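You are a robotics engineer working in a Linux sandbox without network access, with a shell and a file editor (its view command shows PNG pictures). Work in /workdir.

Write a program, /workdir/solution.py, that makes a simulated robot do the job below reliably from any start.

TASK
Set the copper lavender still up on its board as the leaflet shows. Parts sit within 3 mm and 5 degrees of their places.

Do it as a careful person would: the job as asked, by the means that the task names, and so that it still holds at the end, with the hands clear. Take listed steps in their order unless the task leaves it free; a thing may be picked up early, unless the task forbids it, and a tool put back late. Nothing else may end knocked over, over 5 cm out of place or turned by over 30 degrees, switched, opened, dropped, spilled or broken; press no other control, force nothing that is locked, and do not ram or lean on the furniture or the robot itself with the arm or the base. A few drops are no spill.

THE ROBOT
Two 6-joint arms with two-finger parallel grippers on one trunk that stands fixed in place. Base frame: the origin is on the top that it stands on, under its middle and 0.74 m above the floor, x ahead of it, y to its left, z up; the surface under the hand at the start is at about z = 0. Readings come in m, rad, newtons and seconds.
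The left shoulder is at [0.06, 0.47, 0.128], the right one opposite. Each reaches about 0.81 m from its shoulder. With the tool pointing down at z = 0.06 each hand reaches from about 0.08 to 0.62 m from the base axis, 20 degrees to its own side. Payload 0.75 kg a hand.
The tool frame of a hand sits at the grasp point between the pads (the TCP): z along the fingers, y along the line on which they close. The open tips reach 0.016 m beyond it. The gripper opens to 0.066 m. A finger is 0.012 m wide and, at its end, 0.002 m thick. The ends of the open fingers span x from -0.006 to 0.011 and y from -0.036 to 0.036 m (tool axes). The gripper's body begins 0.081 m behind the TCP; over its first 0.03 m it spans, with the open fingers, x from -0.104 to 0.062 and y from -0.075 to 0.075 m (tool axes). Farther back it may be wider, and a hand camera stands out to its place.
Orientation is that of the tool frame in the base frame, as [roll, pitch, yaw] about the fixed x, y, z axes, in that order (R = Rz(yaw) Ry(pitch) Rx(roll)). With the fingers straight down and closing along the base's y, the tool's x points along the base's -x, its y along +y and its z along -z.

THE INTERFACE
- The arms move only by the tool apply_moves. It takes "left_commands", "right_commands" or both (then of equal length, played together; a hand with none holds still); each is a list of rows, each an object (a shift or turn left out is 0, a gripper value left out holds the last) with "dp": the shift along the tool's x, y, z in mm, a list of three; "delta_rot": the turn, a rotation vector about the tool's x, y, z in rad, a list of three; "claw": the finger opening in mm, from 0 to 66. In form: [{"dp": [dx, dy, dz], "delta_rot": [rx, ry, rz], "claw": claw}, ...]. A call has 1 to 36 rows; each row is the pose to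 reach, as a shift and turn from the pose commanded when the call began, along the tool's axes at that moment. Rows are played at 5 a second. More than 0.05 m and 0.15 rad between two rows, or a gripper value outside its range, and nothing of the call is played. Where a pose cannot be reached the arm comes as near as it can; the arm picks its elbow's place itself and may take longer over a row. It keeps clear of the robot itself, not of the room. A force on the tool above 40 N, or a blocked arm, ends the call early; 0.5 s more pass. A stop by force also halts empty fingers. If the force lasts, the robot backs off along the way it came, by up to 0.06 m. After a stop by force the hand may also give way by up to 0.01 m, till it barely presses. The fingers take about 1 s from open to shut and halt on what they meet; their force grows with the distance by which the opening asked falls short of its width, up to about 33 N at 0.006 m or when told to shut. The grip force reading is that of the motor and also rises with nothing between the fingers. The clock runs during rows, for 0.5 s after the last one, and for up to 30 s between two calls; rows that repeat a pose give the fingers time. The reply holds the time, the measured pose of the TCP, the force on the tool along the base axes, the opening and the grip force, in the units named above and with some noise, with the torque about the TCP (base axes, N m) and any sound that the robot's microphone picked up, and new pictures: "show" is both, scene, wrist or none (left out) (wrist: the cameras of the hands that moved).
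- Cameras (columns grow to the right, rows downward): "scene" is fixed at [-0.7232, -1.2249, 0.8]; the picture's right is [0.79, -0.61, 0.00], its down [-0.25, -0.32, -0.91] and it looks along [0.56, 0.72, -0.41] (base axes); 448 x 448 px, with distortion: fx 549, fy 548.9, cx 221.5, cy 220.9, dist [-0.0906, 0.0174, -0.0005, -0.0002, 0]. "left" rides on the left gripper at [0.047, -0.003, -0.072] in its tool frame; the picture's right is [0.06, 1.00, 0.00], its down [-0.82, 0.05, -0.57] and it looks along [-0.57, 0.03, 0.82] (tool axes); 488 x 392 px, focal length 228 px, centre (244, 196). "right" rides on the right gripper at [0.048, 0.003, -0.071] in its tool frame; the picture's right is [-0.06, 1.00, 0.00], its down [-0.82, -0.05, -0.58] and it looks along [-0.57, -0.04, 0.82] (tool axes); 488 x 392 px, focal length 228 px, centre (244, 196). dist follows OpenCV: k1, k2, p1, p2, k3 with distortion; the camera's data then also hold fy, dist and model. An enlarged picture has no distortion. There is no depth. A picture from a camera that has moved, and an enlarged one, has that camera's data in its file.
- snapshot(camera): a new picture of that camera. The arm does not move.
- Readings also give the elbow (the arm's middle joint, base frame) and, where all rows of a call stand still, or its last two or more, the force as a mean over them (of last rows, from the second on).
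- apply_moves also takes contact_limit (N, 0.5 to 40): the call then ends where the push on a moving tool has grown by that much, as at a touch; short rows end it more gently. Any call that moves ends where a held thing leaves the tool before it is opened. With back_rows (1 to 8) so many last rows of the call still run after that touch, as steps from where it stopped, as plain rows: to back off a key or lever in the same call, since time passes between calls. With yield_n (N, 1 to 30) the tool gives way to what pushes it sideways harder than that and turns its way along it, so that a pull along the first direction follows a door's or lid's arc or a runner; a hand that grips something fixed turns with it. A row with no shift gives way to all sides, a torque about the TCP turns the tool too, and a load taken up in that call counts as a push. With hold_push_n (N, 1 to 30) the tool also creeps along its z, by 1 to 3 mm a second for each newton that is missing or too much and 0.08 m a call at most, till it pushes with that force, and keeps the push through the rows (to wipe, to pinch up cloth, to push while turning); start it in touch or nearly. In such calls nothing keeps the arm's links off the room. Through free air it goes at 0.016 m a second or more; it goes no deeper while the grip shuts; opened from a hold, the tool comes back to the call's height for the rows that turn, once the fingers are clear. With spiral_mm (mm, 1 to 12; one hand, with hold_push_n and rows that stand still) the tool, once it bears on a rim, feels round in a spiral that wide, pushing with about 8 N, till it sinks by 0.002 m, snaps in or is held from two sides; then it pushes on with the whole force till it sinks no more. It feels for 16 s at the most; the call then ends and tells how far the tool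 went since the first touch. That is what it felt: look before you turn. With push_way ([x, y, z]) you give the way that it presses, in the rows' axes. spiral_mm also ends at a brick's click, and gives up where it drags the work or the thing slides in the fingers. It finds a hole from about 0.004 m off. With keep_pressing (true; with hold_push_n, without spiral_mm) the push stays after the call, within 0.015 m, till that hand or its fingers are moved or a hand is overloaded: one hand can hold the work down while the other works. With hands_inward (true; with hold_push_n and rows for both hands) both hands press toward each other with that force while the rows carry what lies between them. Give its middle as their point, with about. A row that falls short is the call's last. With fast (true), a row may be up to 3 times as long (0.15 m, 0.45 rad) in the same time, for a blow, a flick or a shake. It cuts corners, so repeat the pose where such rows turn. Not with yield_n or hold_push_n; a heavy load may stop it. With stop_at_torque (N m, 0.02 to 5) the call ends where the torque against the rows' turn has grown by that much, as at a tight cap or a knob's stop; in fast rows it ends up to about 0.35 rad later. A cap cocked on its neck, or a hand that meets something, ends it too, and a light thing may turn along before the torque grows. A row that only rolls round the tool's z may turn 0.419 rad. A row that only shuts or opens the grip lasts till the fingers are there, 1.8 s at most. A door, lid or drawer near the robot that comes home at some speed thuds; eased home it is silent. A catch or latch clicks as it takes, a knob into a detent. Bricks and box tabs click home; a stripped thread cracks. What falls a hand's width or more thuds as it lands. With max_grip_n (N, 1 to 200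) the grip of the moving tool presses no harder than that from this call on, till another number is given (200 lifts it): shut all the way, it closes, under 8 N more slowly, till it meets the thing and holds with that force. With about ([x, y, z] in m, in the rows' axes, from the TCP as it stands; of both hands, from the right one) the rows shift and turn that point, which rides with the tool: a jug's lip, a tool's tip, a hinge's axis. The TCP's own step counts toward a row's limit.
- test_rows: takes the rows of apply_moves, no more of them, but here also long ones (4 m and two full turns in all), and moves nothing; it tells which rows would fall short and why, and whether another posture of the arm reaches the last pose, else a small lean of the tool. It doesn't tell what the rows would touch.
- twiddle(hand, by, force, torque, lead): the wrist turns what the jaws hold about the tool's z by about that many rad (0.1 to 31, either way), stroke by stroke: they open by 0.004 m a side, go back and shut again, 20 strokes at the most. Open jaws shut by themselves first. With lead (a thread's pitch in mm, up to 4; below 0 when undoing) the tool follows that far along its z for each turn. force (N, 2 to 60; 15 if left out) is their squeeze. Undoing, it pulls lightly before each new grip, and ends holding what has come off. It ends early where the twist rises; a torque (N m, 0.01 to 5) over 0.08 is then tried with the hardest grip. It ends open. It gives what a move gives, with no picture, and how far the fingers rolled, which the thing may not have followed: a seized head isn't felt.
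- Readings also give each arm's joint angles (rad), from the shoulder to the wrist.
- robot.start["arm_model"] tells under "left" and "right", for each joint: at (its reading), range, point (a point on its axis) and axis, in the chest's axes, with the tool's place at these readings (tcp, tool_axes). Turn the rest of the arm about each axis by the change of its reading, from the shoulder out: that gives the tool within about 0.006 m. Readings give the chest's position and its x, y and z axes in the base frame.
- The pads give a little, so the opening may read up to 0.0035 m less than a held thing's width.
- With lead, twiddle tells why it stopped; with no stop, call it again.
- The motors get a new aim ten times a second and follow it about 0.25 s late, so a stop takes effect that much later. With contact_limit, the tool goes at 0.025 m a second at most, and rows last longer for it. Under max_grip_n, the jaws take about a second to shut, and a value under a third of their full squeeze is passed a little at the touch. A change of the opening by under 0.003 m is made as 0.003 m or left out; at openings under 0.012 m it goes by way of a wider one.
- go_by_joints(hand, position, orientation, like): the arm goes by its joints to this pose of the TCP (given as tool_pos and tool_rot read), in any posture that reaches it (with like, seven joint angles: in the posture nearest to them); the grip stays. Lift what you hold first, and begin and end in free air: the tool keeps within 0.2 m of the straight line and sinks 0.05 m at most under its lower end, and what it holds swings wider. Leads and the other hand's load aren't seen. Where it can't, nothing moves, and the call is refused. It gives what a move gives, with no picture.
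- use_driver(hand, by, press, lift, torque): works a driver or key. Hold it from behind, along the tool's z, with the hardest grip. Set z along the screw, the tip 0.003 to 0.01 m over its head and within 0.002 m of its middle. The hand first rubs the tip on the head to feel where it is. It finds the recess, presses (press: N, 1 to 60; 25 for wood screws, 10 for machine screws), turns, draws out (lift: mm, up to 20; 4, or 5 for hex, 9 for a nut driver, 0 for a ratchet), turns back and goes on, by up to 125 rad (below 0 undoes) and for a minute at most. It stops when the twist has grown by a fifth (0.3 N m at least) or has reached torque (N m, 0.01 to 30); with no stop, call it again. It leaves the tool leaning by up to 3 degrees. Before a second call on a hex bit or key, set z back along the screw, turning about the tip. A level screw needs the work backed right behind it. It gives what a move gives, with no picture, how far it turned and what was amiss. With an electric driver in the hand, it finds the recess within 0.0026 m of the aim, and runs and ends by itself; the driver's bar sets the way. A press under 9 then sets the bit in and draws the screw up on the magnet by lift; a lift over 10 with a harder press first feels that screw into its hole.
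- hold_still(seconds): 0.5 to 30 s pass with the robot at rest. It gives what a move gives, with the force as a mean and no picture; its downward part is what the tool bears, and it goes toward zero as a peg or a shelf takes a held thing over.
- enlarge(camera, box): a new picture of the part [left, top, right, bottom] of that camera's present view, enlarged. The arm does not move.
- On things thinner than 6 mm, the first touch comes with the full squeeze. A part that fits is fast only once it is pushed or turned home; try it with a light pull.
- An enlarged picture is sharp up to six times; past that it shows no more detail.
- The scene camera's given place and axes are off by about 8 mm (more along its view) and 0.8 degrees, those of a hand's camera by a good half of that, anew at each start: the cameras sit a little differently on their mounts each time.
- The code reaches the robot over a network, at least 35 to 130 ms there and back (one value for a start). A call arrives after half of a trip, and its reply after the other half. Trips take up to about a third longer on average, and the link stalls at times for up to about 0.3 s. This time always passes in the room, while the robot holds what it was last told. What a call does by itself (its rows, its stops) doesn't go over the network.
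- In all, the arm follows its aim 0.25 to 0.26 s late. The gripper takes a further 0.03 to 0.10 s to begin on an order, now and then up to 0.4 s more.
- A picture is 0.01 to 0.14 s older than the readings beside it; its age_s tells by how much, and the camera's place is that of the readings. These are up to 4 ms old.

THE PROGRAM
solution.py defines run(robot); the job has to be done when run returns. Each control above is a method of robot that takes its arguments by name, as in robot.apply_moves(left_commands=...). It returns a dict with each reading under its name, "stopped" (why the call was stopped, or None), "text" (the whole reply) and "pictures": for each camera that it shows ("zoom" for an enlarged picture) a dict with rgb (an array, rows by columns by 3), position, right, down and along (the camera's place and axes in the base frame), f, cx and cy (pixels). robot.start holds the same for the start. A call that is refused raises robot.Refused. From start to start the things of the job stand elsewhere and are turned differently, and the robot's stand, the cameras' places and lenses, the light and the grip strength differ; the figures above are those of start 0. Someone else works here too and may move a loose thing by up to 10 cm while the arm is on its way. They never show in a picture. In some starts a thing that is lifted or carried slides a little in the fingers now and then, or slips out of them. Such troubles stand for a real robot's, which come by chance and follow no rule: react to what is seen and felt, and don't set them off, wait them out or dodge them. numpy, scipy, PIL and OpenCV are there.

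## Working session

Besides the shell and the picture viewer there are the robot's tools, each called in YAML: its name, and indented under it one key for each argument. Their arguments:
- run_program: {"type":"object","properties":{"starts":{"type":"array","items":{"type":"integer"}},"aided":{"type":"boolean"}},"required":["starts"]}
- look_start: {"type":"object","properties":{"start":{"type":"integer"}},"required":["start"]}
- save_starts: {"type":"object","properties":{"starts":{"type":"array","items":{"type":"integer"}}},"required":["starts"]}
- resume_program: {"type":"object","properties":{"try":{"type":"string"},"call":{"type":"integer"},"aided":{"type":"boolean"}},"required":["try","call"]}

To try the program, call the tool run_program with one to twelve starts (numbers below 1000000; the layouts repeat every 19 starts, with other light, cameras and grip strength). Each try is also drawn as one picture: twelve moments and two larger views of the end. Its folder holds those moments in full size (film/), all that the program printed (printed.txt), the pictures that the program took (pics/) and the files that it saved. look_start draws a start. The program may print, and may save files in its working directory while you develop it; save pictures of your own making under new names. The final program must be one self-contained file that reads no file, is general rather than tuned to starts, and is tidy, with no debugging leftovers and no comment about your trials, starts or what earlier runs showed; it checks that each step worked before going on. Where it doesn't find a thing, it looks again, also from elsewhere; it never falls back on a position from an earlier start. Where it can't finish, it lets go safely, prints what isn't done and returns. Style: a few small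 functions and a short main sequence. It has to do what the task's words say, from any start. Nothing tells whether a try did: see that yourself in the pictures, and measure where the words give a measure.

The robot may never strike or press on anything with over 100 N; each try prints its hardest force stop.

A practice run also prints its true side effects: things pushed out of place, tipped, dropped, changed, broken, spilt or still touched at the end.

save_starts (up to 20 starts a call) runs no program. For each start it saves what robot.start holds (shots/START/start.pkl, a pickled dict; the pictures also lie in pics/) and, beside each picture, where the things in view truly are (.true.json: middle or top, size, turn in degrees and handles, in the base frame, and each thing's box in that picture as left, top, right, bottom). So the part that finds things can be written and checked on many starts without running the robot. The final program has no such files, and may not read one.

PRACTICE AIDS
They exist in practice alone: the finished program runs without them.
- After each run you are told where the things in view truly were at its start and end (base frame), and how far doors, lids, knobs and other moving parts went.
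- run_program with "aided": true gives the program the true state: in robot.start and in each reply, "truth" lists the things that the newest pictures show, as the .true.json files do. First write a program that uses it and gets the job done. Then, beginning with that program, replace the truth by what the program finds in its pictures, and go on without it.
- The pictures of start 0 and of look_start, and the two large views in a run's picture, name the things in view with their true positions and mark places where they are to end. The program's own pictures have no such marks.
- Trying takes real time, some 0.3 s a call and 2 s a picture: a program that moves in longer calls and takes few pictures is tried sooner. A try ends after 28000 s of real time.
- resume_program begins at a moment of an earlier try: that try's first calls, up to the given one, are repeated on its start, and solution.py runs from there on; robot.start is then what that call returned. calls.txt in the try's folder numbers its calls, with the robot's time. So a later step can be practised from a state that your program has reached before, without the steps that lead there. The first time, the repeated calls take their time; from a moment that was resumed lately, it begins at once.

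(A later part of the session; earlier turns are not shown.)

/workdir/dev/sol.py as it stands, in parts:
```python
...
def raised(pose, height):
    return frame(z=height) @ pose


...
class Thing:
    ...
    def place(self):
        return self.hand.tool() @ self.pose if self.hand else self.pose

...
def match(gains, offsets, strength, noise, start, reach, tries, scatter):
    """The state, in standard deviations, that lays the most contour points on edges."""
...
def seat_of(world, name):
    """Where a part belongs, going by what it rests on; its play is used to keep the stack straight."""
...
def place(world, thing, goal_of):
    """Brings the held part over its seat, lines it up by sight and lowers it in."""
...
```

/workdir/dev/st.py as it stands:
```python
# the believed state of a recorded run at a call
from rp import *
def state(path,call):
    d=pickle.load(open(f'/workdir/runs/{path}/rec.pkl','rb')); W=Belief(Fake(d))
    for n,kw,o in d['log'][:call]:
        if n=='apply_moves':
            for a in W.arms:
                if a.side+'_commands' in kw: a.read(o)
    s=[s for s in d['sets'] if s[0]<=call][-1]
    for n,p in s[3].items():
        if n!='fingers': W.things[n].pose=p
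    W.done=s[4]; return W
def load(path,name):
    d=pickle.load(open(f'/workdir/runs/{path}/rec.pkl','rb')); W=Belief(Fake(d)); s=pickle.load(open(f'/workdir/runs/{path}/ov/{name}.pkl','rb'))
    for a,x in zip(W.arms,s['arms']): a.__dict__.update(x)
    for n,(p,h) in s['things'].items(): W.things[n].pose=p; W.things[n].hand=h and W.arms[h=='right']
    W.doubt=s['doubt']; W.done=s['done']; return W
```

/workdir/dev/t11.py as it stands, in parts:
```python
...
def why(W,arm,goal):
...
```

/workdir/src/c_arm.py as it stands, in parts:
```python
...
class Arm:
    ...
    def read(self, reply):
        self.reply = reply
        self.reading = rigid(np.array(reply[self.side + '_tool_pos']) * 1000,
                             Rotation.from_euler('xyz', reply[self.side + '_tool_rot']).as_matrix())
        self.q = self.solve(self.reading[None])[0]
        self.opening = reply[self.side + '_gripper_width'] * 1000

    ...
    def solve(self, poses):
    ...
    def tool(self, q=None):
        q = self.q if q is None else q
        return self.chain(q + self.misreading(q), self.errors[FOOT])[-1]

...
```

run_program:
  starts: [80,81,82,83,84,85,86,87,88,89,90,91]
  aided: true

```text
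start 80: the program ran to its end; ended at 964 s after 473 calls; force stops 0; side effects: none; picture: runs/022_start80/film.png
truly, at the start (base frame, m): spirit burner middle [0.16, 0.308, 0.016], turned -58.0 degrees; iron stove ring middle [0.252, 0.457, 0.024], turned -19.0 degrees; copper boiler middle [0.176, 0.141, 0.032], turned -85.0 degrees; copper column middle [0.37, 0.488, 0.025], turned -43.0 degrees; lavender sieve middle [0.256, 0.322, 0.017], turned 34.0 degrees; copper onion head middle [0.408, 0.387, 0.031], turned 162.0 degrees; blue glass flask middle [0.115, 0.038, 0.02], turned -11.0 degrees; copper cooler middle [0.464, 0.056, 0.046], turned 91.0 degrees; swan neck pipe middle [0.447, -0.174, 0.077], turned -125.0 degrees; pipe holder middle [0.447, -0.174, 0.045], turned -125.0 degrees
truly, at the end (base frame, m): spirit burner middle [0.321, 0.195, 0.03], turned -48.0 degrees; iron stove ring middle [0.32, 0.195, 0.038], turned -67.0 degrees; copper boiler middle [0.32, 0.195, 0.085], turned -63.0 degrees; copper column middle [0.32, 0.195, 0.134], turned -92.0 degrees; copper onion head middle [0.321, 0.196, 0.182], turned 125.0 degrees; blue glass flask middle [0.321, -0.017, 0.034], turned 10.0 degrees; copper cooler middle [0.32, 0.035, 0.108], turned -90.0 degrees; swan neck pipe middle [0.32, 0.126, 0.201], turned -90.0 degrees; pipe holder middle [0.449, -0.176, 0.045], turned -125.0 degrees
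the left hand has no clear way
something is in the way of the right hand
something is in the way of the right hand
the still is set up
real s 975 cpu 61 calls 473

start 81: the program ran to its end; ended at 842 s after 399 calls; force stops 0; side effects: none; picture: runs/022_start81/film.png
truly, at the start (base frame, m): spirit burner middle [0.224, 0.34, 0.016], turned 82.0 degrees; iron stove ring middle [0.125, 0.065, 0.024], turned 178.0 degrees; copper boiler middle [0.518, 0.08, 0.032], turned 115.0 degrees; copper column middle [0.34, 0.26, 0.025], turned 99.0 degrees; lavender sieve middle [0.366, 0.38, 0.017], turned -54.0 degrees; copper onion head middle [0.549, 0.333, 0.031], turned 93.0 degrees; blue glass flask middle [0.203, -0.052, 0.02], turned -45.0 degrees; copper cooler middle [0.272, -0.253, 0.046], turned -103.0 degrees; swan neck pipe middle [0.455, -0.292, 0.077], turned -107.0 degrees; pipe holder middle [0.455, -0.292, 0.045], turned -107.0 degrees; leaflet middle [0.704, -0.099, 0.133], turned -88.0 degrees
truly, at the end (base frame, m): iron stove ring middle [0.37, 0.045, 0.038], turned -162.0 degrees; copper boiler middle [0.369, 0.045, 0.085], turned 109.0 degrees; copper column middle [0.37, 0.045, 0.134], turned 86.0 degrees; copper onion head middle [0.37, 0.046, 0.182], turned 61.0 degrees; blue glass flask middle [0.369, -0.167, 0.034], turned -24.0 degrees; copper cooler middle [0.37, -0.115, 0.108], turned -89.0 degrees; swan neck pipe middle [0.369, -0.024, 0.201], turned -90.0 degrees; pipe holder middle [0.455, -0.292, 0.045], turned -107.0 degrees
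the column is not where it was
the still is set up
real s 834 cpu 53 calls 399

start 82: the program ran to its end; ended at 634 s after 318 calls; force stops 0; side effects: none; picture: runs/022_start82/film.png
truly, at the start (base frame, m): spirit burner middle [0.106, 0.217, 0.016], turned -103.0 degrees; iron stove ring middle [0.169, 0.338, 0.024], turned -34.0 degrees; copper boiler middle [0.106, 0.077, 0.032], turned 83.0 degrees; copper column middle [0.408, 0.056, 0.025], turned -135.0 degrees; lavender sieve middle [0.385, 0.255, 0.017], turned 178.0 degrees; copper onion head middle [0.229, 0.179, 0.031], turned -138.0 degrees; blue glass flask middle [0.116, -0.183, 0.02], turned -20.0 degrees; copper cooler middle [0.425, -0.105, 0.046], turned 65.0 degrees; swan neck pipe middle [0.273, -0.386, 0.077], turned -97.0 degrees; pipe holder middle [0.273, -0.386, 0.045], turned -97.0 degrees; leaflet middle [0.613, -0.041, 0.133], turned -90.0 degrees
truly, at the end (base frame, m): spirit burner middle [0.27, 0.044, 0.03], turned -83.0 degrees; iron stove ring middle [0.27, 0.045, 0.038], turned -51.0 degrees; copper boiler middle [0.27, 0.045, 0.085], turned 103.0 degrees; copper column middle [0.27, 0.045, 0.134], turned -144.0 degrees; copper onion head middle [0.27, 0.046, 0.182], turned -157.0 degrees; blue glass flask middle [0.27, -0.167, 0.034], turned -9.0 degrees; copper cooler middle [0.27, -0.115, 0.108], turned -90.0 degrees; swan neck pipe middle [0.271, -0.024, 0.201], turned -90.0 degrees; pipe holder middle [0.272, -0.385, 0.045], turned -97.0 degrees
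the still is set up
real s 664 cpu 39 calls 318

start 83: the program ran to its end; ended at 693 s after 345 calls; force stops 0; side effects: none; picture: runs/022_start83/film.png
truly, at the start (base frame, m): spirit burner middle [0.299, 0.313, 0.016], turned -69.0 degrees; iron stove ring middle [0.225, 0.009, 0.024], turned 111.0 degrees; copper boiler middle [0.094, 0.276, 0.032], turned 152.0 degrees; copper column middle [0.216, 0.152, 0.025], turned 47.0 degrees; lavender sieve middle [0.534, 0.152, 0.017], turned 39.0 degrees; copper onion head middle [0.437, 0.28, 0.031], turned -39.0 degrees; blue glass flask middle [0.325, -0.36, 0.02], turned 25.0 degrees; copper cooler middle [0.274, -0.175, 0.046], turned -73.0 degrees; swan neck pipe middle [0.512, -0.301, 0.077], turned -105.0 degrees; pipe holder middle [0.512, -0.301, 0.045], turned -105.0 degrees; leaflet middle [0.704, -0.127, 0.133], turned -87.0 degrees
truly, at the end (base frame, m): spirit burner middle [0.37, 0.044, 0.03], turned -90.0 degrees; iron stove ring middle [0.37, 0.044, 0.038], turned 130.0 degrees; copper boiler middle [0.37, 0.045, 0.085], turned 176.0 degrees; copper column middle [0.37, 0.045, 0.134], turned 57.0 degrees; copper onion head middle [0.371, 0.046, 0.182], turned -58.0 degrees; blue glass flask middle [0.37, -0.166, 0.034], turned 105.0 degrees; copper cooler middle [0.369, -0.115, 0.108], turned -92.0 degrees; swan neck pipe middle [0.37, -0.024, 0.201], turned -90.0 degrees; pipe holder middle [0.51, -0.301, 0.045], turned -105.0 degrees
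the still is set up
real s 705 cpu 38 calls 345

start 84: the program ran to its end; ended at 757 s after 367 calls; force stops 0; side effects: none; picture: runs/022_start84/film.png
truly, at the start (base frame, m): spirit burner middle [0.286, 0.396, 0.016], turned 161.0 degrees; iron stove ring middle [0.143, 0.298, 0.024], turned 86.0 degrees; copper boiler middle [0.376, 0.212, 0.032], turned 149.0 degrees; copper column middle [0.178, 0.17, 0.025], turned 21.0 degrees; lavender sieve middle [0.448, 0.352, 0.017], turned -50.0 degrees; copper onion head middle [0.441, -0.095, 0.031], turned -163.0 degrees; blue glass flask middle [0.105, -0.016, 0.02], turned -161.0 degrees; copper cooler middle [0.126, -0.195, 0.046], turned 179.0 degrees; swan neck pipe middle [0.309, -0.381, 0.077], turned -89.0 degrees; leaflet middle [0.643, -0.133, 0.133], turned -88.0 degrees; pipe holder middle [0.309, -0.381, 0.045], turned -89.0 degrees
truly, at the end (base frame, m): spirit burner middle [0.321, 0.045, 0.03], turned 121.0 degrees; iron stove ring middle [0.32, 0.044, 0.038], turned 113.0 degrees; copper boiler middle [0.32, 0.045, 0.085], turned 128.0 degrees; copper column middle [0.32, 0.045, 0.134], turned 31.0 degrees; copper onion head middle [0.319, 0.045, 0.182], turned -149.0 degrees; blue glass flask middle [0.32, -0.167, 0.034], turned -101.0 degrees; copper cooler middle [0.32, -0.115, 0.108], turned -90.0 degrees; swan neck pipe middle [0.32, -0.025, 0.201], turned -90.0 degrees; pipe holder middle [0.31, -0.38, 0.045], turned -89.0 degrees
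the left arm was stopped: stopped in row 10 (left hand): the held thing left the tool; the commanded pose is now the measured one
the head is not where it was
the still is set up
real s 753 cpu 45 calls 367

start 85: the program ran to its end; ended at 729 s after 355 calls; force stops 0; side effects: none; picture: runs/022_start85/film.png
truly, at the start (base frame, m): spirit burner middle [0.274, 0.255, 0.016], turned 25.0 degrees; iron stove ring middle [0.039, 0.229, 0.024], turned 170.0 degrees; copper boiler middle [0.434, 0.196, 0.032], turned -59.0 degrees; copper column middle [0.458, 0.365, 0.025], turned -96.0 degrees; lavender sieve middle [0.447, 0.018, 0.017], turned -25.0 degrees; copper onion head middle [0.151, 0.331, 0.031], turned 68.0 degrees; blue glass flask middle [0.161, -0.158, 0.02], turned -165.0 degrees; copper cooler middle [0.265, -0.387, 0.046], turned 23.0 degrees; swan neck pipe middle [0.408, -0.328, 0.077], turned -105.0 degrees; pipe holder middle [0.408, -0.328, 0.045], turned -105.0 degrees; leaflet middle [0.634, 0.007, 0.133], turned -86.0 degrees
truly, at the end (base frame, m): spirit burner middle [0.32, 0.095, 0.03], turned 13.0 degrees; iron stove ring middle [0.32, 0.094, 0.038], turned -150.0 degrees; copper boiler middle [0.321, 0.094, 0.085], turned -71.0 degrees; copper column middle [0.32, 0.094, 0.134], turned -129.0 degrees; copper onion head middle [0.32, 0.094, 0.182], turned 77.0 degrees; blue glass flask middle [0.32, -0.117, 0.034], turned -146.0 degrees; copper cooler middle [0.32, -0.066, 0.108], turned -90.0 degrees; swan neck pipe middle [0.321, 0.025, 0.201], turned -90.0 degrees; pipe holder middle [0.408, -0.328, 0.045], turned -105.0 degrees
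the left arm was stopped: stopped in row 8 (left hand): the held thing left the tool; the commanded pose is now the measured one
the still is set up
real s 740 cpu 41 calls 355

start 86: the program ran to its end; ended at 605 s after 315 calls; force stops 0; side effects: none; picture: runs/022_start86/film.png
truly, at the start (base frame, m): spirit burner middle [0.421, 0.444, 0.016], turned 66.0 degrees; iron stove ring middle [0.199, 0.272, 0.024], turned -107.0 degrees; copper boiler middle [0.48, 0.019, 0.032], turned -86.0 degrees; copper column middle [0.34, 0.36, 0.025], turned -151.0 degrees; lavender sieve middle [0.251, 0.161, 0.017], turned -58.0 degrees; copper onion head middle [0.51, 0.369, 0.031], turned -173.0 degrees; blue glass flask middle [0.213, -0.095, 0.02], turned 157.0 degrees; copper cooler middle [0.344, -0.314, 0.046], turned -14.0 degrees; swan neck pipe middle [0.484, -0.271, 0.077], turned -89.0 degrees; pipe holder middle [0.484, -0.271, 0.045], turned -89.0 degrees; leaflet middle [0.669, -0.042, 0.133], turned -97.0 degrees
truly, at the end (base frame, m): spirit burner middle [0.37, 0.144, 0.03], turned 16.0 degrees; iron stove ring middle [0.37, 0.145, 0.038], turned -98.0 degrees; copper boiler middle [0.37, 0.144, 0.085], turned -116.0 degrees; copper column middle [0.37, 0.145, 0.134], turned 179.0 degrees; copper onion head middle [0.37, 0.145, 0.182], turned 147.0 degrees; blue glass flask middle [0.37, -0.067, 0.034], turned 176.0 degrees; copper cooler middle [0.37, -0.016, 0.108], turned -90.0 degrees; swan neck pipe middle [0.37, 0.075, 0.201], turned -90.0 degrees; pipe holder middle [0.484, -0.27, 0.045], turned -89.0 degrees
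the still is set up
real s 620 cpu 38 calls 315

start 87: the program ran to its end; ended at 831 s after 412 calls; force stops 0; side effects: none; picture: runs/022_start87/film.png
truly, at the start (base frame, m): spirit burner middle [0.503, 0.026, 0.016], turned 49.0 degrees; iron stove ring middle [0.23, 0.221, 0.024], turned 36.0 degrees; copper boiler middle [0.247, 0.071, 0.032], turned -127.0 degrees; copper column middle [0.532, 0.273, 0.025], turned -142.0 degrees; lavender sieve middle [0.506, -0.081, 0.017], turned 80.0 degrees; copper onion head middle [0.421, 0.158, 0.031], turned 100.0 degrees; blue glass flask middle [0.538, -0.413, 0.02], turned -139.0 degrees; copper cooler middle [0.221, -0.193, 0.046], turned 173.0 degrees; swan neck pipe middle [0.383, -0.408, 0.077], turned -62.0 degrees; pipe holder middle [0.383, -0.408, 0.045], turned -62.0 degrees; leaflet middle [0.704, -0.057, 0.133], turned -89.0 degrees
truly, at the end (base frame, m): spirit burner middle [0.369, -0.005, 0.03], turned 30.0 degrees; iron stove ring middle [0.37, -0.005, 0.038], turned 3.0 degrees; copper boiler middle [0.37, -0.006, 0.085], turned -138.0 degrees; copper column middle [0.369, -0.007, 0.134], turned -175.0 degrees; copper onion head middle [0.37, -0.006, 0.182], turned 81.0 degrees; blue glass flask middle [0.371, -0.217, 0.034], turned -58.0 degrees; copper cooler middle [0.369, -0.166, 0.108], turned -90.0 degrees; swan neck pipe middle [0.37, -0.075, 0.201], turned -90.0 degrees; pipe holder middle [0.383, -0.408, 0.045], turned -62.0 degrees
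the left arm was stopped: stopped in row 12 (left hand): the held thing left the tool; the commanded pose is now the measured one
the right arm was stopped: stopped in row 10 (right hand): the held thing left the tool; the commanded pose is now the measured one
the still is set up
real s 822 cpu 43 calls 412

start 88: the program ran to its end; ended at 796 s after 381 calls; force stops 0; side effects: none; picture: runs/022_start88/film.png
truly, at the start (base frame, m): spirit burner middle [0.225, 0.282, 0.016], turned 4.0 degrees; iron stove ring middle [0.097, 0.164, 0.024], turned 80.0 degrees; copper boiler middle [0.517, 0.097, 0.032], turned 39.0 degrees; copper column middle [0.366, 0.268, 0.025], turned -83.0 degrees; lavender sieve middle [0.594, 0.261, 0.017], turned -95.0 degrees; copper onion head middle [0.189, 0.014, 0.031], turned -12.0 degrees; blue glass flask middle [0.244, -0.26, 0.02], turned -168.0 degrees; copper cooler middle [0.192, -0.104, 0.046], turned 33.0 degrees; swan neck pipe middle [0.49, -0.395, 0.077], turned -120.0 degrees; pipe holder middle [0.49, -0.395, 0.045], turned -120.0 degrees; leaflet middle [0.714, -0.094, 0.133], turned -91.0 degrees
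truly, at the end (base frame, m): iron stove ring middle [0.37, 0.045, 0.038], turned 111.0 degrees; copper boiler middle [0.369, 0.045, 0.085], turned 30.0 degrees; copper column middle [0.37, 0.045, 0.134], turned -103.0 degrees; copper onion head middle [0.369, 0.045, 0.182], turned 8.0 degrees; blue glass flask middle [0.37, -0.166, 0.034], turned -127.0 degrees; copper cooler middle [0.37, -0.116, 0.108], turned -90.0 degrees; swan neck pipe middle [0.37, -0.025, 0.201], turned -90.0 degrees; pipe holder middle [0.487, -0.393, 0.045], turned -120.0 degrees
the left arm was stopped: stopped in row 9 (left hand): the held thing left the tool; the commanded pose is now the measured one
the left arm was stopped: stopped in row 10 (left hand): the held thing left the tool; the commanded pose is now the measured one
the still is set up
real s 754 cpu 41 calls 381

start 89: the program ran to its end; ended at 667 s after 339 calls; force stops 0; side effects: none; picture: runs/022_start89/film.png
truly, at the start (base frame, m): spirit burner middle [0.151, 0.103, 0.016], turned -8.0 degrees; iron stove ring middle [0.317, 0.48, 0.024], turned -38.0 degrees; copper boiler middle [0.483, 0.019, 0.032], turned -33.0 degrees; copper column middle [0.313, 0.286, 0.025], turned 72.0 degrees; lavender sieve middle [0.238, 0.019, 0.017], turned 86.0 degrees; copper onion head middle [0.216, 0.349, 0.031], turned 118.0 degrees; blue glass flask middle [0.407, -0.205, 0.02], turned -143.0 degrees; copper cooler middle [0.252, -0.285, 0.046], turned 101.0 degrees; swan neck pipe middle [0.508, -0.252, 0.077], turned -91.0 degrees; pipe holder middle [0.508, -0.252, 0.045], turned -91.0 degrees; leaflet middle [0.683, 0.031, 0.133], turned -89.0 degrees
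truly, at the end (base frame, m): spirit burner middle [0.371, 0.144, 0.03], turned 21.0 degrees; iron stove ring middle [0.37, 0.144, 0.038], turned -87.0 degrees; copper boiler middle [0.371, 0.144, 0.085], turned -42.0 degrees; copper column middle [0.37, 0.144, 0.134], turned 52.0 degrees; copper onion head middle [0.37, 0.145, 0.182], turned 110.0 degrees; blue glass flask middle [0.371, -0.067, 0.034], turned -114.0 degrees; copper cooler middle [0.37, -0.015, 0.108], turned -91.0 degrees; swan neck pipe middle [0.371, 0.075, 0.201], turned -90.0 degrees; pipe holder middle [0.507, -0.253, 0.045], turned -91.0 degrees
the column is not where it was
the still is set up
real s 680 cpu 39 calls 339

start 90: the program ran to its end; ended at 683 s after 334 calls; force stops 0; side effects: none; picture: runs/022_start90/film.png
truly, at the start (base frame, m): spirit burner middle [0.328, 0.348, 0.016], turned 118.0 degrees; iron stove ring middle [0.12, 0.188, 0.024], turned 88.0 degrees; copper boiler middle [0.161, 0.021, 0.032], turned -87.0 degrees; copper column middle [0.298, 0.478, 0.025], turned -31.0 degrees; lavender sieve middle [0.374, 0.228, 0.017], turned 19.0 degrees; copper onion head middle [0.183, 0.324, 0.031], turned -98.0 degrees; blue glass flask middle [0.241, -0.243, 0.02], turned -128.0 degrees; copper cooler middle [0.086, -0.153, 0.046], turned 90.0 degrees; swan neck pipe middle [0.38, -0.266, 0.077], turned -114.0 degrees; leaflet middle [0.619, 0.122, 0.133], turned -83.0 degrees; pipe holder middle [0.38, -0.266, 0.045], turned -114.0 degrees
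truly, at the end (base frame, m): iron stove ring middle [0.32, 0.095, 0.038], turned 104.0 degrees; copper boiler middle [0.32, 0.096, 0.085], turned -60.0 degrees; copper column middle [0.32, 0.096, 0.134], turned -82.0 degrees; copper onion head middle [0.32, 0.096, 0.182], turned -99.0 degrees; blue glass flask middle [0.32, -0.116, 0.034], turned -87.0 degrees; copper cooler middle [0.32, -0.065, 0.108], turned -90.0 degrees; swan neck pipe middle [0.32, 0.026, 0.201], turned -90.0 degrees; pipe holder middle [0.377, -0.266, 0.045], turned -114.0 degrees
the still is set up
real s 702 cpu 39 calls 334

start 91: the program ran to its end; ended at 653 s after 339 calls; force stops 0; side effects: none; picture: runs/022_start91/film.png
truly, at the start (base frame, m): spirit burner middle [0.232, -0.019, 0.016], turned 6.0 degrees; iron stove ring middle [0.18, 0.346, 0.024], turned -10.0 degrees; copper boiler middle [0.199, 0.187, 0.032], turned -29.0 degrees; copper column middle [0.301, 0.307, 0.025], turned 31.0 degrees; lavender sieve middle [0.524, 0.063, 0.017], turned -37.0 degrees; copper onion head middle [0.461, 0.366, 0.031], turned -132.0 degrees; blue glass flask middle [0.122, -0.034, 0.02], turned 126.0 degrees; copper cooler middle [0.349, -0.177, 0.046], turned 21.0 degrees; swan neck pipe middle [0.488, -0.258, 0.077], turned -103.0 degrees; pipe holder middle [0.488, -0.258, 0.045], turned -103.0 degrees; leaflet middle [0.694, 0.072, 0.133], turned -91.0 degrees
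truly, at the end (base frame, m): spirit burner middle [0.37, 0.144, 0.03], turned 28.0 degrees; iron stove ring middle [0.37, 0.145, 0.038], turned -1.0 degrees; copper boiler middle [0.369, 0.145, 0.085], turned -19.0 degrees; copper column middle [0.37, 0.145, 0.134], turned 13.0 degrees; copper onion head middle [0.37, 0.145, 0.182], turned -172.0 degrees; blue glass flask middle [0.37, -0.067, 0.034], turned 121.0 degrees; copper cooler middle [0.37, -0.016, 0.108], turned -89.0 degrees; swan neck pipe middle [0.37, 0.075, 0.201], turned -90.0 degrees; pipe holder middle [0.486, -0.258, 0.045], turned -103.0 degrees
the left arm was stopped: stopped in row 5 (left hand): the held thing left the tool; the commanded pose is now the measured one
the still is set up
real s 685 cpu 39 calls 339
```

```bash
cd /workdir/runs && grep -n -B14 -A3 "no way\|!! pick\|!! place" 022_start80/log.txt | grep -v 'post\|look_out' | cut -c1-230 | head -120; grep -h "seated sieve" 022_*/log.txt | grep -v "support [0-9-]" | cut -c1-100
```

```text
172-239 let_go  right  
173-244   fit flask 0.96 at [325.21 -12.5   14.17] d [-0.11 -0.53 -0.42] [-0.7 -0.1 -0. ]
174-244   seated flask True [0.27 0.53 0.17] [0.1 0.  0. ] support 
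175-244 move_part  cooler 
176-244 plan_move  cooler  
177-244   plan 3.3 left tilt 35
178-244 pick  cooler left 
179-249   fit cooler 0.95 at [468.42  43.93   0.04] d [-0.3  -0.76  0.01] [-0. -0.  0.]
180-251   reach 2 [-0.9 -0.7 -5.1] [-0.  -0.4 -1.7] turn [ 0.3 -0.4  0.2]
181-252   fit cooler 0.97 at [468.44  43.93   0.03] d [-0.   -0.02 -0.01] [-0.  -0.   0.2]
182-254   reach 2 [ 0.2  1.  -1.1] [0.3 0.3 1.5] turn [ 0.3 -0.3  0. ]
183-255   fit cooler 0.98 at [468.23  43.77   0.03] d [-0.15  0.22  0.  ] [-0.  -0.   0.1]
184-257   width 17.2
185-257 place  cooler 
186:257   no way left [332.82  63.38 191.07  20.9  -35.    -0.  ]
187:257   !! place Trouble('the left hand has no clear way')
188-257   !! move_part Trouble('the left hand has no clear way')
189-257 recover  cooler
190-257 free_hands 
191-258 set_down  cooler 
192:258   no way left [ 481.94  275.56  124.13 -159.32  -34.13   -1.55]
193-264 let_go  left  
194-269 search  cooler
195-269 look_round  
--
227-308 move_part  pipe 
228-308 plan_move  pipe  
229-308   plan 4.7 right tilt 38
230-308 pick  pipe right 
231-313   fit pipe 0.95 at [ 458.   -168.01    0.01] d [ 0.3   2.11 -0.08] [-0.  -0.   0.1]
232-315   reach 2 [ 2.5 -1.7  1.1] [ 0.2 -0.5 -0.2] turn [0.2 0.3 0. ]
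233-316   fit pipe 0.88 at [ 457.78 -168.2     0.02] d [ 0.28 -0.08  0.01] [-0. -0.  0.]
234-317   reach 1 [ 0.6 -0.4  1.2] turn [0.3 0.2 0.2]
235-318   fit pipe 0.95 at [ 457.47 -168.36    0.05] d [ 0.31 -0.17  0.03] [ 0.  -0.  -0.1]
236-320   width 8.6
237-320 place  pipe 
240-326   fit pipe 0.87 at [317.98 128.49 158.36] d [-0.5  -3.21  1.54] [-2.   0.7  1.1]
241:332   !! place Trouble('something is in the way of the right hand')
242-332   !! move_part Trouble('something is in the way of the right hand')
243-332 recover  pipe
244-332 free_hands 
--
272-366   plan 4.4 right tilt 38
273-366 pick  pipe right 
274-370   fit pipe 0.9 at [ 462.38 -168.16   11.2 ] d [-1.13  0.33 -1.16] [ 0.5 -0.1  0.3]
275-372   reach 2 [ 0.9 -1.4  4.5] [0.7 0.5 2. ] turn [ 0.3 -0.2  0.4]
276-373   fit pipe 0.93 at [ 462.18 -168.24   11.29] d [ 0.18 -0.12  0.1 ] [-0.  0.  0.]
277-374   reach 1 [ 0.3 -0.2 -0.2] turn [ 0.3 -0.1  0.3]
278-375   fit pipe 0.96 at [ 461.76 -168.45   11.56] d [ 0.41 -0.23  0.27] [-0.1 -0.  -0. ]
279-377   width 8.6
280-377 place  pipe 
283-383   fit pipe 0.88 at [318.98 126.43 163.14] d [ 1.95 -3.54  0.86] [-2.2 -0.2  0.9]
284-389   reach 6 [  0.6  -0.7 -17.7] [-0.3 -0.1 -9.5] [-1.3  0.3 -8.2] [-0.8  0.6 -8. ] [ 1.1 -0.4 -5.3] [ 0.6 -0.2 -3.5] turn [-0.3 -1.1  0.1]
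285-392   fit pipe 0.89 at [322.24 129.44 140.41] d [ 0.32 -1.23 -0.43] [-0.6 -0.   0.5]
286:398   !! place Trouble('something is in the way of the right hand')
287-398   !! move_part Trouble('something is in the way of the right hand')
288-398 recover  pipe
289-398 free_hands 
183   seated sieve True [ 0.83 -0.35  0.55] [-1.5 -0.8  0. ] support 
253   seated sieve True [-1.01  0.56 -0.41] [0.7 0.3 0. ] support 
182   seated sieve True [ 1.65  1.59 -0.36] [ 1.5 -1.1 -0. ] support 
204   seated sieve True [ 1.34  0.11 -0.07] [-0.4 -1.5  0. ] support 
221   seated sieve True [-1.37 -0.63 -0.4 ] [0.  0.2 0. ] support 
212   seated sieve True [ 2.05  0.06 -0.37] [ 0.4 -1.3 -0. ] support 
183   seated sieve True [ 0.18  0.35 -0.28] [ 0.9 -0.4 -0. ] support 
251   seated sieve True [-0.31 -0.41  0.71] [ 1. -0. -0.] support 
237   seated sieve True [-0.29 -0.66 -0.33] [ 0.2 -1.2 -0. ] support 
207   seated sieve True [ 0.7   0.46 -0.77] [ 1.1 -1.5 -0. ] support 
191   seated sieve True [ 0.34 -0.49 -0.09] [-0.7 -0.5  0. ] support 
201   seated sieve True [ 1.58  0.8  -0.33] [ 1.2 -1.2 -0. ] support 
```

```bash
cd /workdir/dev && sed -n 238,312p ../runs/022_start80/log.txt | grep -v 'look_out' | cut -c1-250; cat t11.py; ls ../runs/022_start80/ov | grep pkl
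```

```text
323   post [215.08 206.91 269.29 -36.24  61.31  -0.04]
326   fit pipe 0.87 at [317.98 128.49 158.36] d [-0.5  -3.21  1.54] [-2.   0.7  1.1]
332   !! place Trouble('something is in the way of the right hand')
332   !! move_part Trouble('something is in the way of the right hand')
332 recover  pipe
332 free_hands 
333 set_down  pipe 
342 let_go  right  
348 search  pipe
348 look_round  
350   post [ 332.4  -264.82  202.67   35.69    8.05    0.11]
352   post [ 548.52 -310.89  201.22  120.06    7.26   -0.3 ]
354   post [357.04 -45.76 197.27 -47.63   7.3   -0.5 ]
354   fit pipe 0.92 at [ 461.65 -168.79   12.5 ] d [ 2.01 -2.94  0.79] [-0.8 -1.2 -0.1]
354   found pipe [ 461.65 -168.79   12.5 ] [ 0. -0.  1.] -125
354 inspect 
356   post [191.67  89.27 120.87 -12.21  35.05   0.56]
358   post [311.06 -77.41 117.1   83.78  34.14  -0.18]
360   fit cooler 0.9 at [323.25  59.39  62.05] d [ 0.24 -0.32  0.02] [-0.2 -0.1 -0.5]
360   seated cooler True [ 0.5  -0.4   0.05] [-0.2 -0.2  0.6] support 
362   post [228.88 302.13 213.64 -48.13  35.77   0.24]
364   post [230.77  96.7  204.06  48.47  34.31  -0.8 ]
366   fit head 0.89 at [321.69 200.45 151.21] d [-0.19  0.16  0.14] [-0.   0.1 -0. ]
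366   seated head True [-0.28  0.58  0.1 ] [-0.1  0.4 -0. ] support 
366 move_part  pipe 
366 plan_move  pipe  
366   plan 4.4 right tilt 38
366 pick  pipe right 
370   fit pipe 0.9 at [ 462.38 -168.16   11.2 ] d [-1.13  0.33 -1.16] [ 0.5 -0.1  0.3]
372   reach 2 [ 0.9 -1.4  4.5] [0.7 0.5 2. ] turn [ 0.3 -0.2  0.4]
373   fit pipe 0.93 at [ 462.18 -168.24   11.29] d [ 0.18 -0.12  0.1 ] [-0.  0.  0.]
374   reach 1 [ 0.3 -0.2 -0.2] turn [ 0.3 -0.1  0.3]
375   fit pipe 0.96 at [ 461.76 -168.45   11.56] d [ 0.41 -0.23  0.27] [-0.1 -0.  -0. ]
377   width 8.6
377 place  pipe 
380   post [215.67 207.43 269.52 -36.45  60.83   0.58]
383   fit pipe 0.88 at [318.98 126.43 163.14] d [ 1.95 -3.54  0.86] [-2.2 -0.2  0.9]
389   reach 6 [  0.6  -0.7 -17.7] [-0.3 -0.1 -9.5] [-1.3  0.3 -8.2] [-0.8  0.6 -8. ] [ 1.1 -0.4 -5.3] [ 0.6 -0.2 -3.5] turn [-0.3 -1.1  0.1]
392   fit pipe 0.89 at [322.24 129.44 140.41] d [ 0.32 -1.23 -0.43] [-0.6 -0.   0.5]
398   !! place Trouble('something is in the way of the right hand')
398   !! move_part Trouble('something is in the way of the right hand')
398 recover  pipe
398 free_hands 
399 set_down  pipe 
408 let_go  right  
410   TRUTH pipe [ 452. -176.   88.] -> [ 448. -180.   83.] -127.0 {'tilt': 5, 'foot_top_z': [0.018, 0.149]}
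414 search  pipe
414 look_round  
416   post [ 327.79 -266.11  202.48   35.94    7.78    0.22]
418   post [ 546.55 -310.47  200.87  120.24    7.42   -0.12]
420   post [353.64 -46.51 198.5  -47.44   7.03   0.16]
420   fit pipe 0.92 at [ 462.25 -166.2     8.05] d [-1.75 -1.53 -2.76] [-0.2  3.7 -0.7]
420   found pipe [ 462.25 -166.2     8.05] [-0.05 -0.07  1.  ] -126
420 inspect 
422   post [190.49  89.28 121.63 -12.08  35.18   0.23]
424   post [309.49 -75.66 118.79  83.74  34.38   0.02]
426   fit cooler 0.9 at [323.6   60.07  62.02] d [-0.93  0.04 -0.1 ] [-0.1 -0.3 -0. ]
426   seated cooler True [-0.18 -0.02  0.02] [-0.1 -0.3  0.5] support 
428   post [229.67 302.   211.33 -48.28  35.19   0.56]
from st import *
import sys
def why(W,arm,goal):
    posts=obstacles(W,arm); start=arm.unpack(arm.tool()); end=arm.unpack(goal); held=[t for t in W.things.values() if t.hand is arm]
    print(start*[1,1,1,57.3,57.3,57.3],end*[1,1,1,57.3,57.3,57.3])
    def room(poses):
        r=[gaps(arm.balls(poses,arm.opening),posts)]
        for c in held:
            local=load_balls(c.name); r.append(gaps(np.dstack([carry(poses@c.pose,local[:,:3]),np.tile(local[:,3],(len(poses),1))]),posts))
        return r
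    print(room(pack(np.array([start,end]))),arm.slack(pack(np.array([start,end]))))
    for up in (0,45):
        h=max(start[2],end[2])+up; P=arm.line([start,np.r_[start[:2],h,start[3:]],np.r_[end[:2],h,end[3:]],end],20); print(up,*[r.round() for r in room(P)],arm.slack(P).round(2),sep='\n')
if __name__=='__main__':
  for run,call,n in (('020_start63',63,'burner'),('020_start74',134,'ring')):
    W=state(run,call); c=W.things[n]; goal=seat_of(W,n); plan=plan_move(W,n,c.pose,goal,False); arm=plan.arm
    print({k:t.pose[:3,3].round() for k,t in W.things.items() if t.pose is not None})
    W.put(c,inv(plan.grasp),hand=arm); why(W,arm,raised(goal@plan.turn@plan.grasp,PARTS[n].depth+30))
038.move_part.pkl
066.move_part.pkl
093.move_part.pkl
125.move_part.pkl
154.move_part.pkl
183.move_part.pkl
211.move_part.pkl
244.move_part.pkl
257.travel.pkl
258.travel.pkl
269.search.pkl
275.move_part.pkl
308.move_part.pkl
348.search.pkl
354.inspect.pkl
366.move_part.pkl
414.search.pkl
420.inspect.pkl
432.move_part.pkl
```

```bash
cd /workdir/dev && sed -n 313,345p ../runs/022_start80/log.txt | grep -v 'look_out' | cut -c1-250; cat > t16.py <<'E'
from t11 import *
np.set_printoptions(precision=1,suppress=True,linewidth=200)
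W=load('022_start80','257.travel'); arm=W.arms[0]; t=W.things['cooler']
goal=raised(seat_of(W,'cooler')@inv(t.pose),41)
print({k:t.place()[:3,3].round() for k,t in W.things.items() if t.pose is not None})
why(W,arm,goal)
print(arm.solve(np.array([arm.tool(),goal])).round(2))
d=pickle.load(open('../runs/022_start80/rec.pkl','rb'))
for tag in ('308.move_part','366.move_part','432.move_part'):
    W=load('022_start80',tag); print(W.arms[1].friction*1000)
a=W.arms[1]
for i in list(range(320,333))+list(range(383,398)):
    n,kw,o=d['log'][i]
    if 'right_commands' in kw:
        a.read(o); print(i+1,len(kw['right_commands']),a.reading[:3,3],(a.q*1000).round(),o['right_force'],np.array(kw['right_commands'][-1]['dp']))
E
OMP_NUM_THREADS=1 python t16.py
```

```text
430   post [230.31  97.67 205.5   48.43  34.23  -0.55]
432   fit head 0.91 at [321.53 200.78 151.26] d [-0.12  0.14  0.15] [ 0.2 -0.  -0. ]
432   seated head True [-0.64  0.68  0.15] [0.2 0.4 0. ] support 
432 move_part  pipe 
432 plan_move  pipe  
432   plan 5.5 right tilt 54
432 pick  pipe right 
436   fit pipe 0.98 at [ 462.41 -165.72    6.86] d [-1.72  0.27 -0.55] [-0.  -0.   0.7]
437   reach 1 [ 0.7 -1.4  2.8] turn [0.4 0.3 0.4]
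438   fit pipe 0.97 at [ 461.55 -166.2     7.16] d [ 0.85 -0.43  0.37] [ 0.1 -0.  -0.1]
440   reach 2 [0.6 0.3 2.9] [ 0.4 -0.4  1. ] turn [0.3 0.2 0.3]
441   fit pipe 0.96 at [ 461.12 -166.41    7.43] d [ 0.4  -0.22  0.31] [ 0.  -0.1 -0.1]
443   width 9.1
443 place  pipe 
446   post [235.4  228.02 269.16 -47.86  61.    -0.04]
449   fit pipe 0.87 at [320.75 127.5  159.89] d [ 1.92 -3.42  0.72] [-1.9  0.2  1.6]
450   reach 1 [-0.7  0.   0.2] turn [-0.3 -0.2  0.1]
453   fit pipe 0.87 at [322.38 129.65 143.4 ] d [ 0.4   0.24 -0.54] [ 0.2  0.  -0.2]
459   reach 6 [-1.2 -0.5 -2.2] [-0.7  0.6 -0.1] [-0.4  0.6 -2.4] [ 0.2  0.3 -1.8] [ 0.5 -0.1 -1.5] [ 0.3 -0.9 -1.9] turn [-0.3 -0.6  0.3]
459 lower  pipe 
464   fit pipe 0.94 at [322.78 129.36 123.98] d [ 0.64 -0.73 -0.37] [-0.6 -0.1  0. ]
464   seated pipe True [ 0.66  0.02 -0.08] [-0.7 -0.4  0.2] support 6.9
464 let_go  right  
470   fit pipe 0.9 at [322.56 129.71 123.93] d [-0.35 -0.12 -0.24] [ 0.6  0.1 -0.1]
470   seated pipe True [ 0.22 -0.34 -0.16] [-0.1 -0.3  0.1] support 
470 free_hands 
{'board': array([323., 105.,   0.]), 'burner': array([322., 200.,  15.]), 'ring': array([322., 199.,  14.]), 'boiler': array([322., 199.,  53.]), 'column': array([322., 200., 109.]), 'sieve': array([322., 199., 119.]), 'head': array([322., 200., 151.]), 'flask': array([325., -13.,  14.]), 'cooler': array([467.,  44.,  20.]), 'pipe': array([ 456., -166.,    0.]), 'holder': array([ 456., -166.,    0.]), 'leaflet': array([570.,   5.,   0.])}
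[ 458.6   39.2  107.9 -159.1  -34.5   -1.1] [332.8  63.4 191.1  20.9 -35.   -0. ]
[array([54.3, 60. ], dtype=float32), array([19.1, 29. ], dtype=float32)] [0.2 0.2]
0
[60. 60. 60. 60. 60. 54. 53. 53. 52. 51. 50. 49. 48. 46. 45. 43. 41. 40. 38. 36. 34. 32. 30. 28. 25. 23. 21. 19. 17. 16. 15. 14. 13. 13. 14. 14. 16. 17. 19. 21. 22. 46. 60. 60. 60. 60.]
[36. 52. 60. 60. 60. 60. 60. 60. 60. 60. 56. 53. 49. 43. 38. 34. 31. 30. 29. 29. 29. 29. 29. 29. 29. 29. 29. 29. 29. 29. 29. 29. 29. 29. 29. 29. 29. 29. 29. 29. 29. 29. 29. 29. 29. 29.]
[ 0.2  0.1  0.  -0.1 -0.2 -0.4 -0.4 -0.4 -0.4 -0.4 -0.4 -0.4 -0.4 -0.4 -0.4 -0.4 -0.4 -0.4 -0.4 -0.4 -0.4 -0.4 -0.4 -0.4 -0.4 -0.4 -0.4 -0.4 -0.4 -0.4 -0.4 -0.4 -0.4 -0.4 -0.4 -0.4 -0.4 -0.4 -0.4
 -0.4 -0.4 -0.2  0.   0.1  0.2  0.2]
45
[60. 60. 60. 60. 57. 60. 60. 60. 60. 60. 60. 60. 60. 60. 60. 60. 60. 60. 58. 56. 54. 52. 49. 47. 45. 43. 41. 39. 38. 36. 35. 34. 34. 33. 33. 34. 34. 35. 37. 38. 40. 42. 45. 47. 50. 60. 60. 60. 60.
 60.]
[37. 56. 60. 60. 60. 60. 60. 60. 60. 60. 60. 60. 60. 60. 60. 60. 60. 60. 60. 60. 60. 60. 60. 60. 60. 60. 60. 60. 60. 60. 60. 60. 60. 60. 60. 60. 60. 60. 60. 60. 60. 60. 60. 60. 60. 60. 60. 59. 44.
 29.]
[ 0.2  0.1  0.  -0.1 -0.4 -0.4 -0.4 -0.4 -0.4 -0.4 -0.4 -0.4 -0.4 -0.4 -0.4 -0.4 -0.4 -0.4 -0.4 -0.4 -0.4 -0.4 -0.4 -0.4 -0.4 -0.4 -0.4 -0.4 -0.5 -0.5 -0.5 -0.5 -0.5 -0.4 -0.4 -0.4 -0.4 -0.4 -0.4
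 -0.4 -0.4 -0.4 -0.4 -0.4 -0.4 -0.2  0.   0.1  0.2  0.2]
[[-1.   0.8  0.8  0.6  1.4  1.7]
 [-0.8  0.7  0.8 -0.6  1.9 -1.2]]
[[  0.4  -2.9  -4.  -16.2  -4.4   3.4]
 [ 12.2  14.    8.5  -8.8   4.5  11.4]]
[[  3.    2.   -2.5 -16.1  -1.9   3.2]
 [  5.7  12.    9.9 -12.9   1.5  12.5]]
[[  2.4   1.6  -3.7 -16.2  -2.    1.8]
 [  6.3  13.4  10.7 -12.7   4.2  11.5]]
321 21 [328.2  95.1 244.9] [1174.  622.  706. -155. 1225. -350.] [-9.4, -22.4, -11.1] [-228.6  228.2 -106. ]
327 12 [330.1  97.5 217.4] [1189.  615.  816. -219. 1133. -303.] [7.4, 17.7, 5.5] [ 8.7  2.  10.6]
328 17 [330.   97.3 220. ] [1189.  616.  805. -219. 1143. -309.] [5.3, 13.1, 3.2] [-2.  -0.8 -2.6]
329 17 [330.4  98.8 221.7] [1191.  627.  779. -220. 1158. -309.] [7.6, 19.8, 7.6] [-2.2 -0.7 -2.5]
330 17 [328.9  98.8 225.1] [1192.  629.  765. -217. 1172. -311.] [6.3, 17.7, 6.4] [-0.5  0.2 -1.5]
331 16 [329.6  98.8 223.6] [1191.  627.  773. -217. 1164. -313.] [7.7, 18.9, 7.2] [ 0.5 -1.   0.2]
332 16 [330.3  98.1 219.5] [1190.  626.  788. -218. 1155. -311.] [7.9, 21.5, 7.3] [ 0.2  0.1 -0.2]
333 9 [332.   98.8 239.8] [1189.  671.  636. -214. 1267. -340.] [-8.8, -22.8, -10.9] [-4.2 -3.2  1.9]
384 13 [330.6  98.8 214. ] [1187.  610.  840. -214. 1104. -302.] [8.4, 20.6, 6.8] [ 8.2  6.1 13. ]
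385 18 [329.4  99.2 222.1] [1189.  610.  813. -213. 1125. -308.] [7.2, 16.0, 4.9] [-2.1 -0.7 -2.5]
386 16 [328.4  99.6 223.4] [1191.  611.  808. -214. 1130. -308.] [7.6, 19.8, 5.3] [-1.6 -1.4 -2.5]
387 16 [329.1  99.6 223.4] [1188.  610.  811. -207. 1125. -315.] [6.9, 19.9, 5.8] [-0.4 -1.4 -0.9]
388 16 [330.6  98.5 226.1] [1187.  608.  806. -211. 1129. -313.] [6.3, 17.3, 4.9] [ 0.4 -0.6  0. ]
389 15 [330.1  98.6 227.9] [1188.  608.  801. -212. 1133. -310.] [6.8, 17.3, 6.3] [-0.3  0.8 -0.2]
393 13 [329.8  99.2 219.7] [1193.  605.  834. -231. 1106. -298.] [7.9, 18.4, 5.7] [2.1 2.2 3.6]
394 16 [329.2  99.3 221.8] [1194.  605.  827. -229. 1112. -295.] [6.4, 17.4, 5.3] [-0.2  0.2  0. ]
395 15 [329.6  99.5 219.2] [1193.  605.  837. -231. 1103. -293.] [7.4, 18.5, 7.1] [ 0.  -0.3  0.1]
396 16 [329.   98.8 220.9] [1194.  603.  833. -230. 1110. -295.] [7.3, 17.9, 5.0] [ 0.2 -0.1 -0.1]
397 16 [329.8  99.8 222.7] [1192.  604.  827. -225. 1107. -299.] [5.9, 16.1, 5.6] [-0.3 -0.5  0.4]
398 15 [329.8  98.9 217.8] [1193.  603.  843. -231. 1101. -296.] [7.9, 19.6, 5.4] [ 0.6  0.  -0.4]
```

```bash
cd /workdir/runs && cat > ../dev/u4.py <<'E'
import re,glob,sys,numpy as np,collections
rows=collections.defaultdict(list)
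for f in sorted(sum((glob.glob(f'/workdir/runs/{p}_*/log.txt') for p in sys.argv[1:]),[])):
    ctx=None;k=0
    for l in open(f):
        m=re.match(r'\d+ (pick|place)\s+(\w+)',l)
        if m: ctx=(m[1],m[2]);k=0
        if 'reach' in l:
            e=[np.array(x.split(),float) for x in re.findall(r'\[([^\]]*)\]',l.split('turn')[0])]
            rows[ctx+(min(k,1),)].append((e[0][2],np.hypot(*e[0][:2]),len(e),f.split('/')[-2])); k+=1
for c,v in sorted(rows.items()):
    z=np.array([x[0] for x in v]); h=np.array([x[1] for x in v]); n=np.array([x[2] for x in v])
    print(c,len(v),'z',np.percentile(z,[0,10,50,90,100]).round(1),'xy',np.percentile(h,[50,90,100]).round(1),'n',n.mean().round(1),v[z.argmin()][3])
E
python ../dev/u4.py 019 020 021 022
```

```text
('pick', 'boiler', 0) 42 z [-2.1 -1.2  1.2  2.9  3.8] xy [1.4 2.8 5. ] n 1.4 022_start90
('pick', 'boiler', 1) 42 z [-1.8 -0.8  0.6  2.1  6. ] xy [0.7 1.3 2.7] n 1.6 020_start70
('pick', 'burner', 0) 54 z [-1.5 -0.1  1.2  2.8  3.8] xy [2.  3.3 8.3] n 1.6 022_start86
('pick', 'burner', 1) 55 z [-2.  -0.3  0.5  1.4  2.6] xy [1.  1.8 3.1] n 1.8 022_start87
('pick', 'column', 0) 43 z [-3.4 -0.5  0.7  2.6  4.6] xy [1.4 3.4 5.5] n 1.3 021_start66
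('pick', 'column', 1) 42 z [-1.4 -0.4  0.5  1.4  3.5] xy [0.8 1.5 1.9] n 1.4 022_start90
('pick', 'cooler', 0) 32 z [-5.1 -0.3  1.5  2.7  3.1] xy [1.4 3.2 4.2] n 1.4 022_start80
('pick', 'cooler', 1) 32 z [-1.2 -1.   0.4  1.6  2.5] xy [0.8 1.3 1.8] n 1.6 022_start85
('pick', 'flask', 0) 31 z [-3.5 -0.6  0.3  1.9  2.7] xy [2.9 4.6 7. ] n 2.0 022_start80
('pick', 'flask', 1) 31 z [-0.9 -0.3  0.4  1.6  2.3] xy [0.6 1.5 2.4] n 1.5 019_start50
('pick', 'head', 0) 36 z [-5.8 -1.1  0.4  2.3  3.4] xy [1.4 3.7 5.8] n 1.3 019_start56
('pick', 'head', 1) 36 z [-1.5 -0.5  0.6  1.2  1.6] xy [0.7 1.5 2. ] n 1.6 022_start84
('pick', 'pipe', 0) 30 z [-8.7 -1.3  1.1  2.9  5.1] xy [1.6 3.5 6.7] n 1.5 021_start71
('pick', 'pipe', 1) 28 z [-2.2 -0.5  0.1  1.5  2.9] xy [0.8 1.4 2. ] n 1.6 020_start71
('pick', 'ring', 0) 58 z [-3.1 -0.8  0.8  2.6  6. ] xy [1.8 3.  3.6] n 1.5 020_start69
('pick', 'ring', 1) 58 z [-1.  -0.8  0.3  1.3  1.9] xy [0.8 1.6 1.8] n 1.4 020_start64
('pick', 'sieve', 0) 40 z [-2.1 -1.   0.6  1.6  3.2] xy [1.3 2.6 5.3] n 1.2 022_start83
('pick', 'sieve', 1) 41 z [-2.1 -0.9  0.1  2.5 10.7] xy [0.7 1.5 2.1] n 2.0 019_start51
('place', 'boiler', 0) 39 z [-8.7 -4.1 -1.   1.1  2. ] xy [1.5 2.3 3.5] n 1.3 022_start87
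('place', 'boiler', 1) 39 z [-4.2 -2.  -0.2  1.2  6.2] xy [0.8 1.4 1.7] n 2.9 022_start87
('place', 'burner', 0) 48 z [-7.5 -2.6  0.4  2.7  3.7] xy [1.9 3.8 6.7] n 1.6 019_start43
('place', 'burner', 1) 50 z [-3.1 -1.4  0.4  2.   3.3] xy [0.8 2.2 2.6] n 2.6 022_start87
('place', 'column', 0) 36 z [-12.8  -8.9  -3.8  -0.7   0.7] xy [1.1 2.4 4.6] n 1.7 022_start81
('place', 'column', 1) 36 z [-5.3 -3.  -0.2  1.   5. ] xy [0.7 1.3 1.8] n 2.6 022_start83
('place', 'cooler', 0) 26 z [-15.9 -12.9  -9.   -4.6   0.6] xy [1.3 2.9 3.8] n 2.3 019_start41
('place', 'cooler', 1) 26 z [-6.3 -2.9  0.2  3.7  7. ] xy [0.8 1.5 2.1] n 4.6 019_start53
('place', 'flask', 0) 28 z [-2.3 -1.3  0.2  2.1  3.4] xy [2.6 5.1 6.7] n 2.1 021_start71
('place', 'flask', 1) 28 z [-2.7 -1.1  0.3  1.7  2.3] xy [1.  1.5 2. ] n 3.1 022_start85
('place', 'head', 0) 31 z [-15.6 -10.9  -7.7  -3.1  -1.5] xy [1.3 2.  2.3] n 2.3 022_start84
('place', 'head', 1) 31 z [-6.  -2.8  0.   2.7  3.3] xy [0.6 1.1 1.2] n 2.8 022_start84
('place', 'pipe', 0) 23 z [-17.7 -10.6  -8.4  -5.3   0.2] xy [0.9 2.2 3.3] n 2.6 022_start80
('place', 'pipe', 1) 22 z [-6.5 -3.3 -0.6  3.8  4.5] xy [0.9 1.3 2.4] n 4.3 019_start39
('place', 'ring', 0) 43 z [-9.  -4.  -0.6  0.9  2.6] xy [1.1 2.4 5.1] n 1.3 021_start68
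('place', 'ring', 1) 43 z [-2.8 -1.4  0.2  1.6  3.3] xy [0.7 1.3 1.8] n 2.5 019_start50
('place', 'sieve', 0) 36 z [-11.8  -9.3  -4.8  -1.2   2.4] xy [1.1 2.1 3.5] n 1.8 020_start68
('place', 'sieve', 1) 36 z [-6.5 -4.  -1.4  0.4  1.5] xy [0.7 1.3 1.9] n 2.8 022_start81
```

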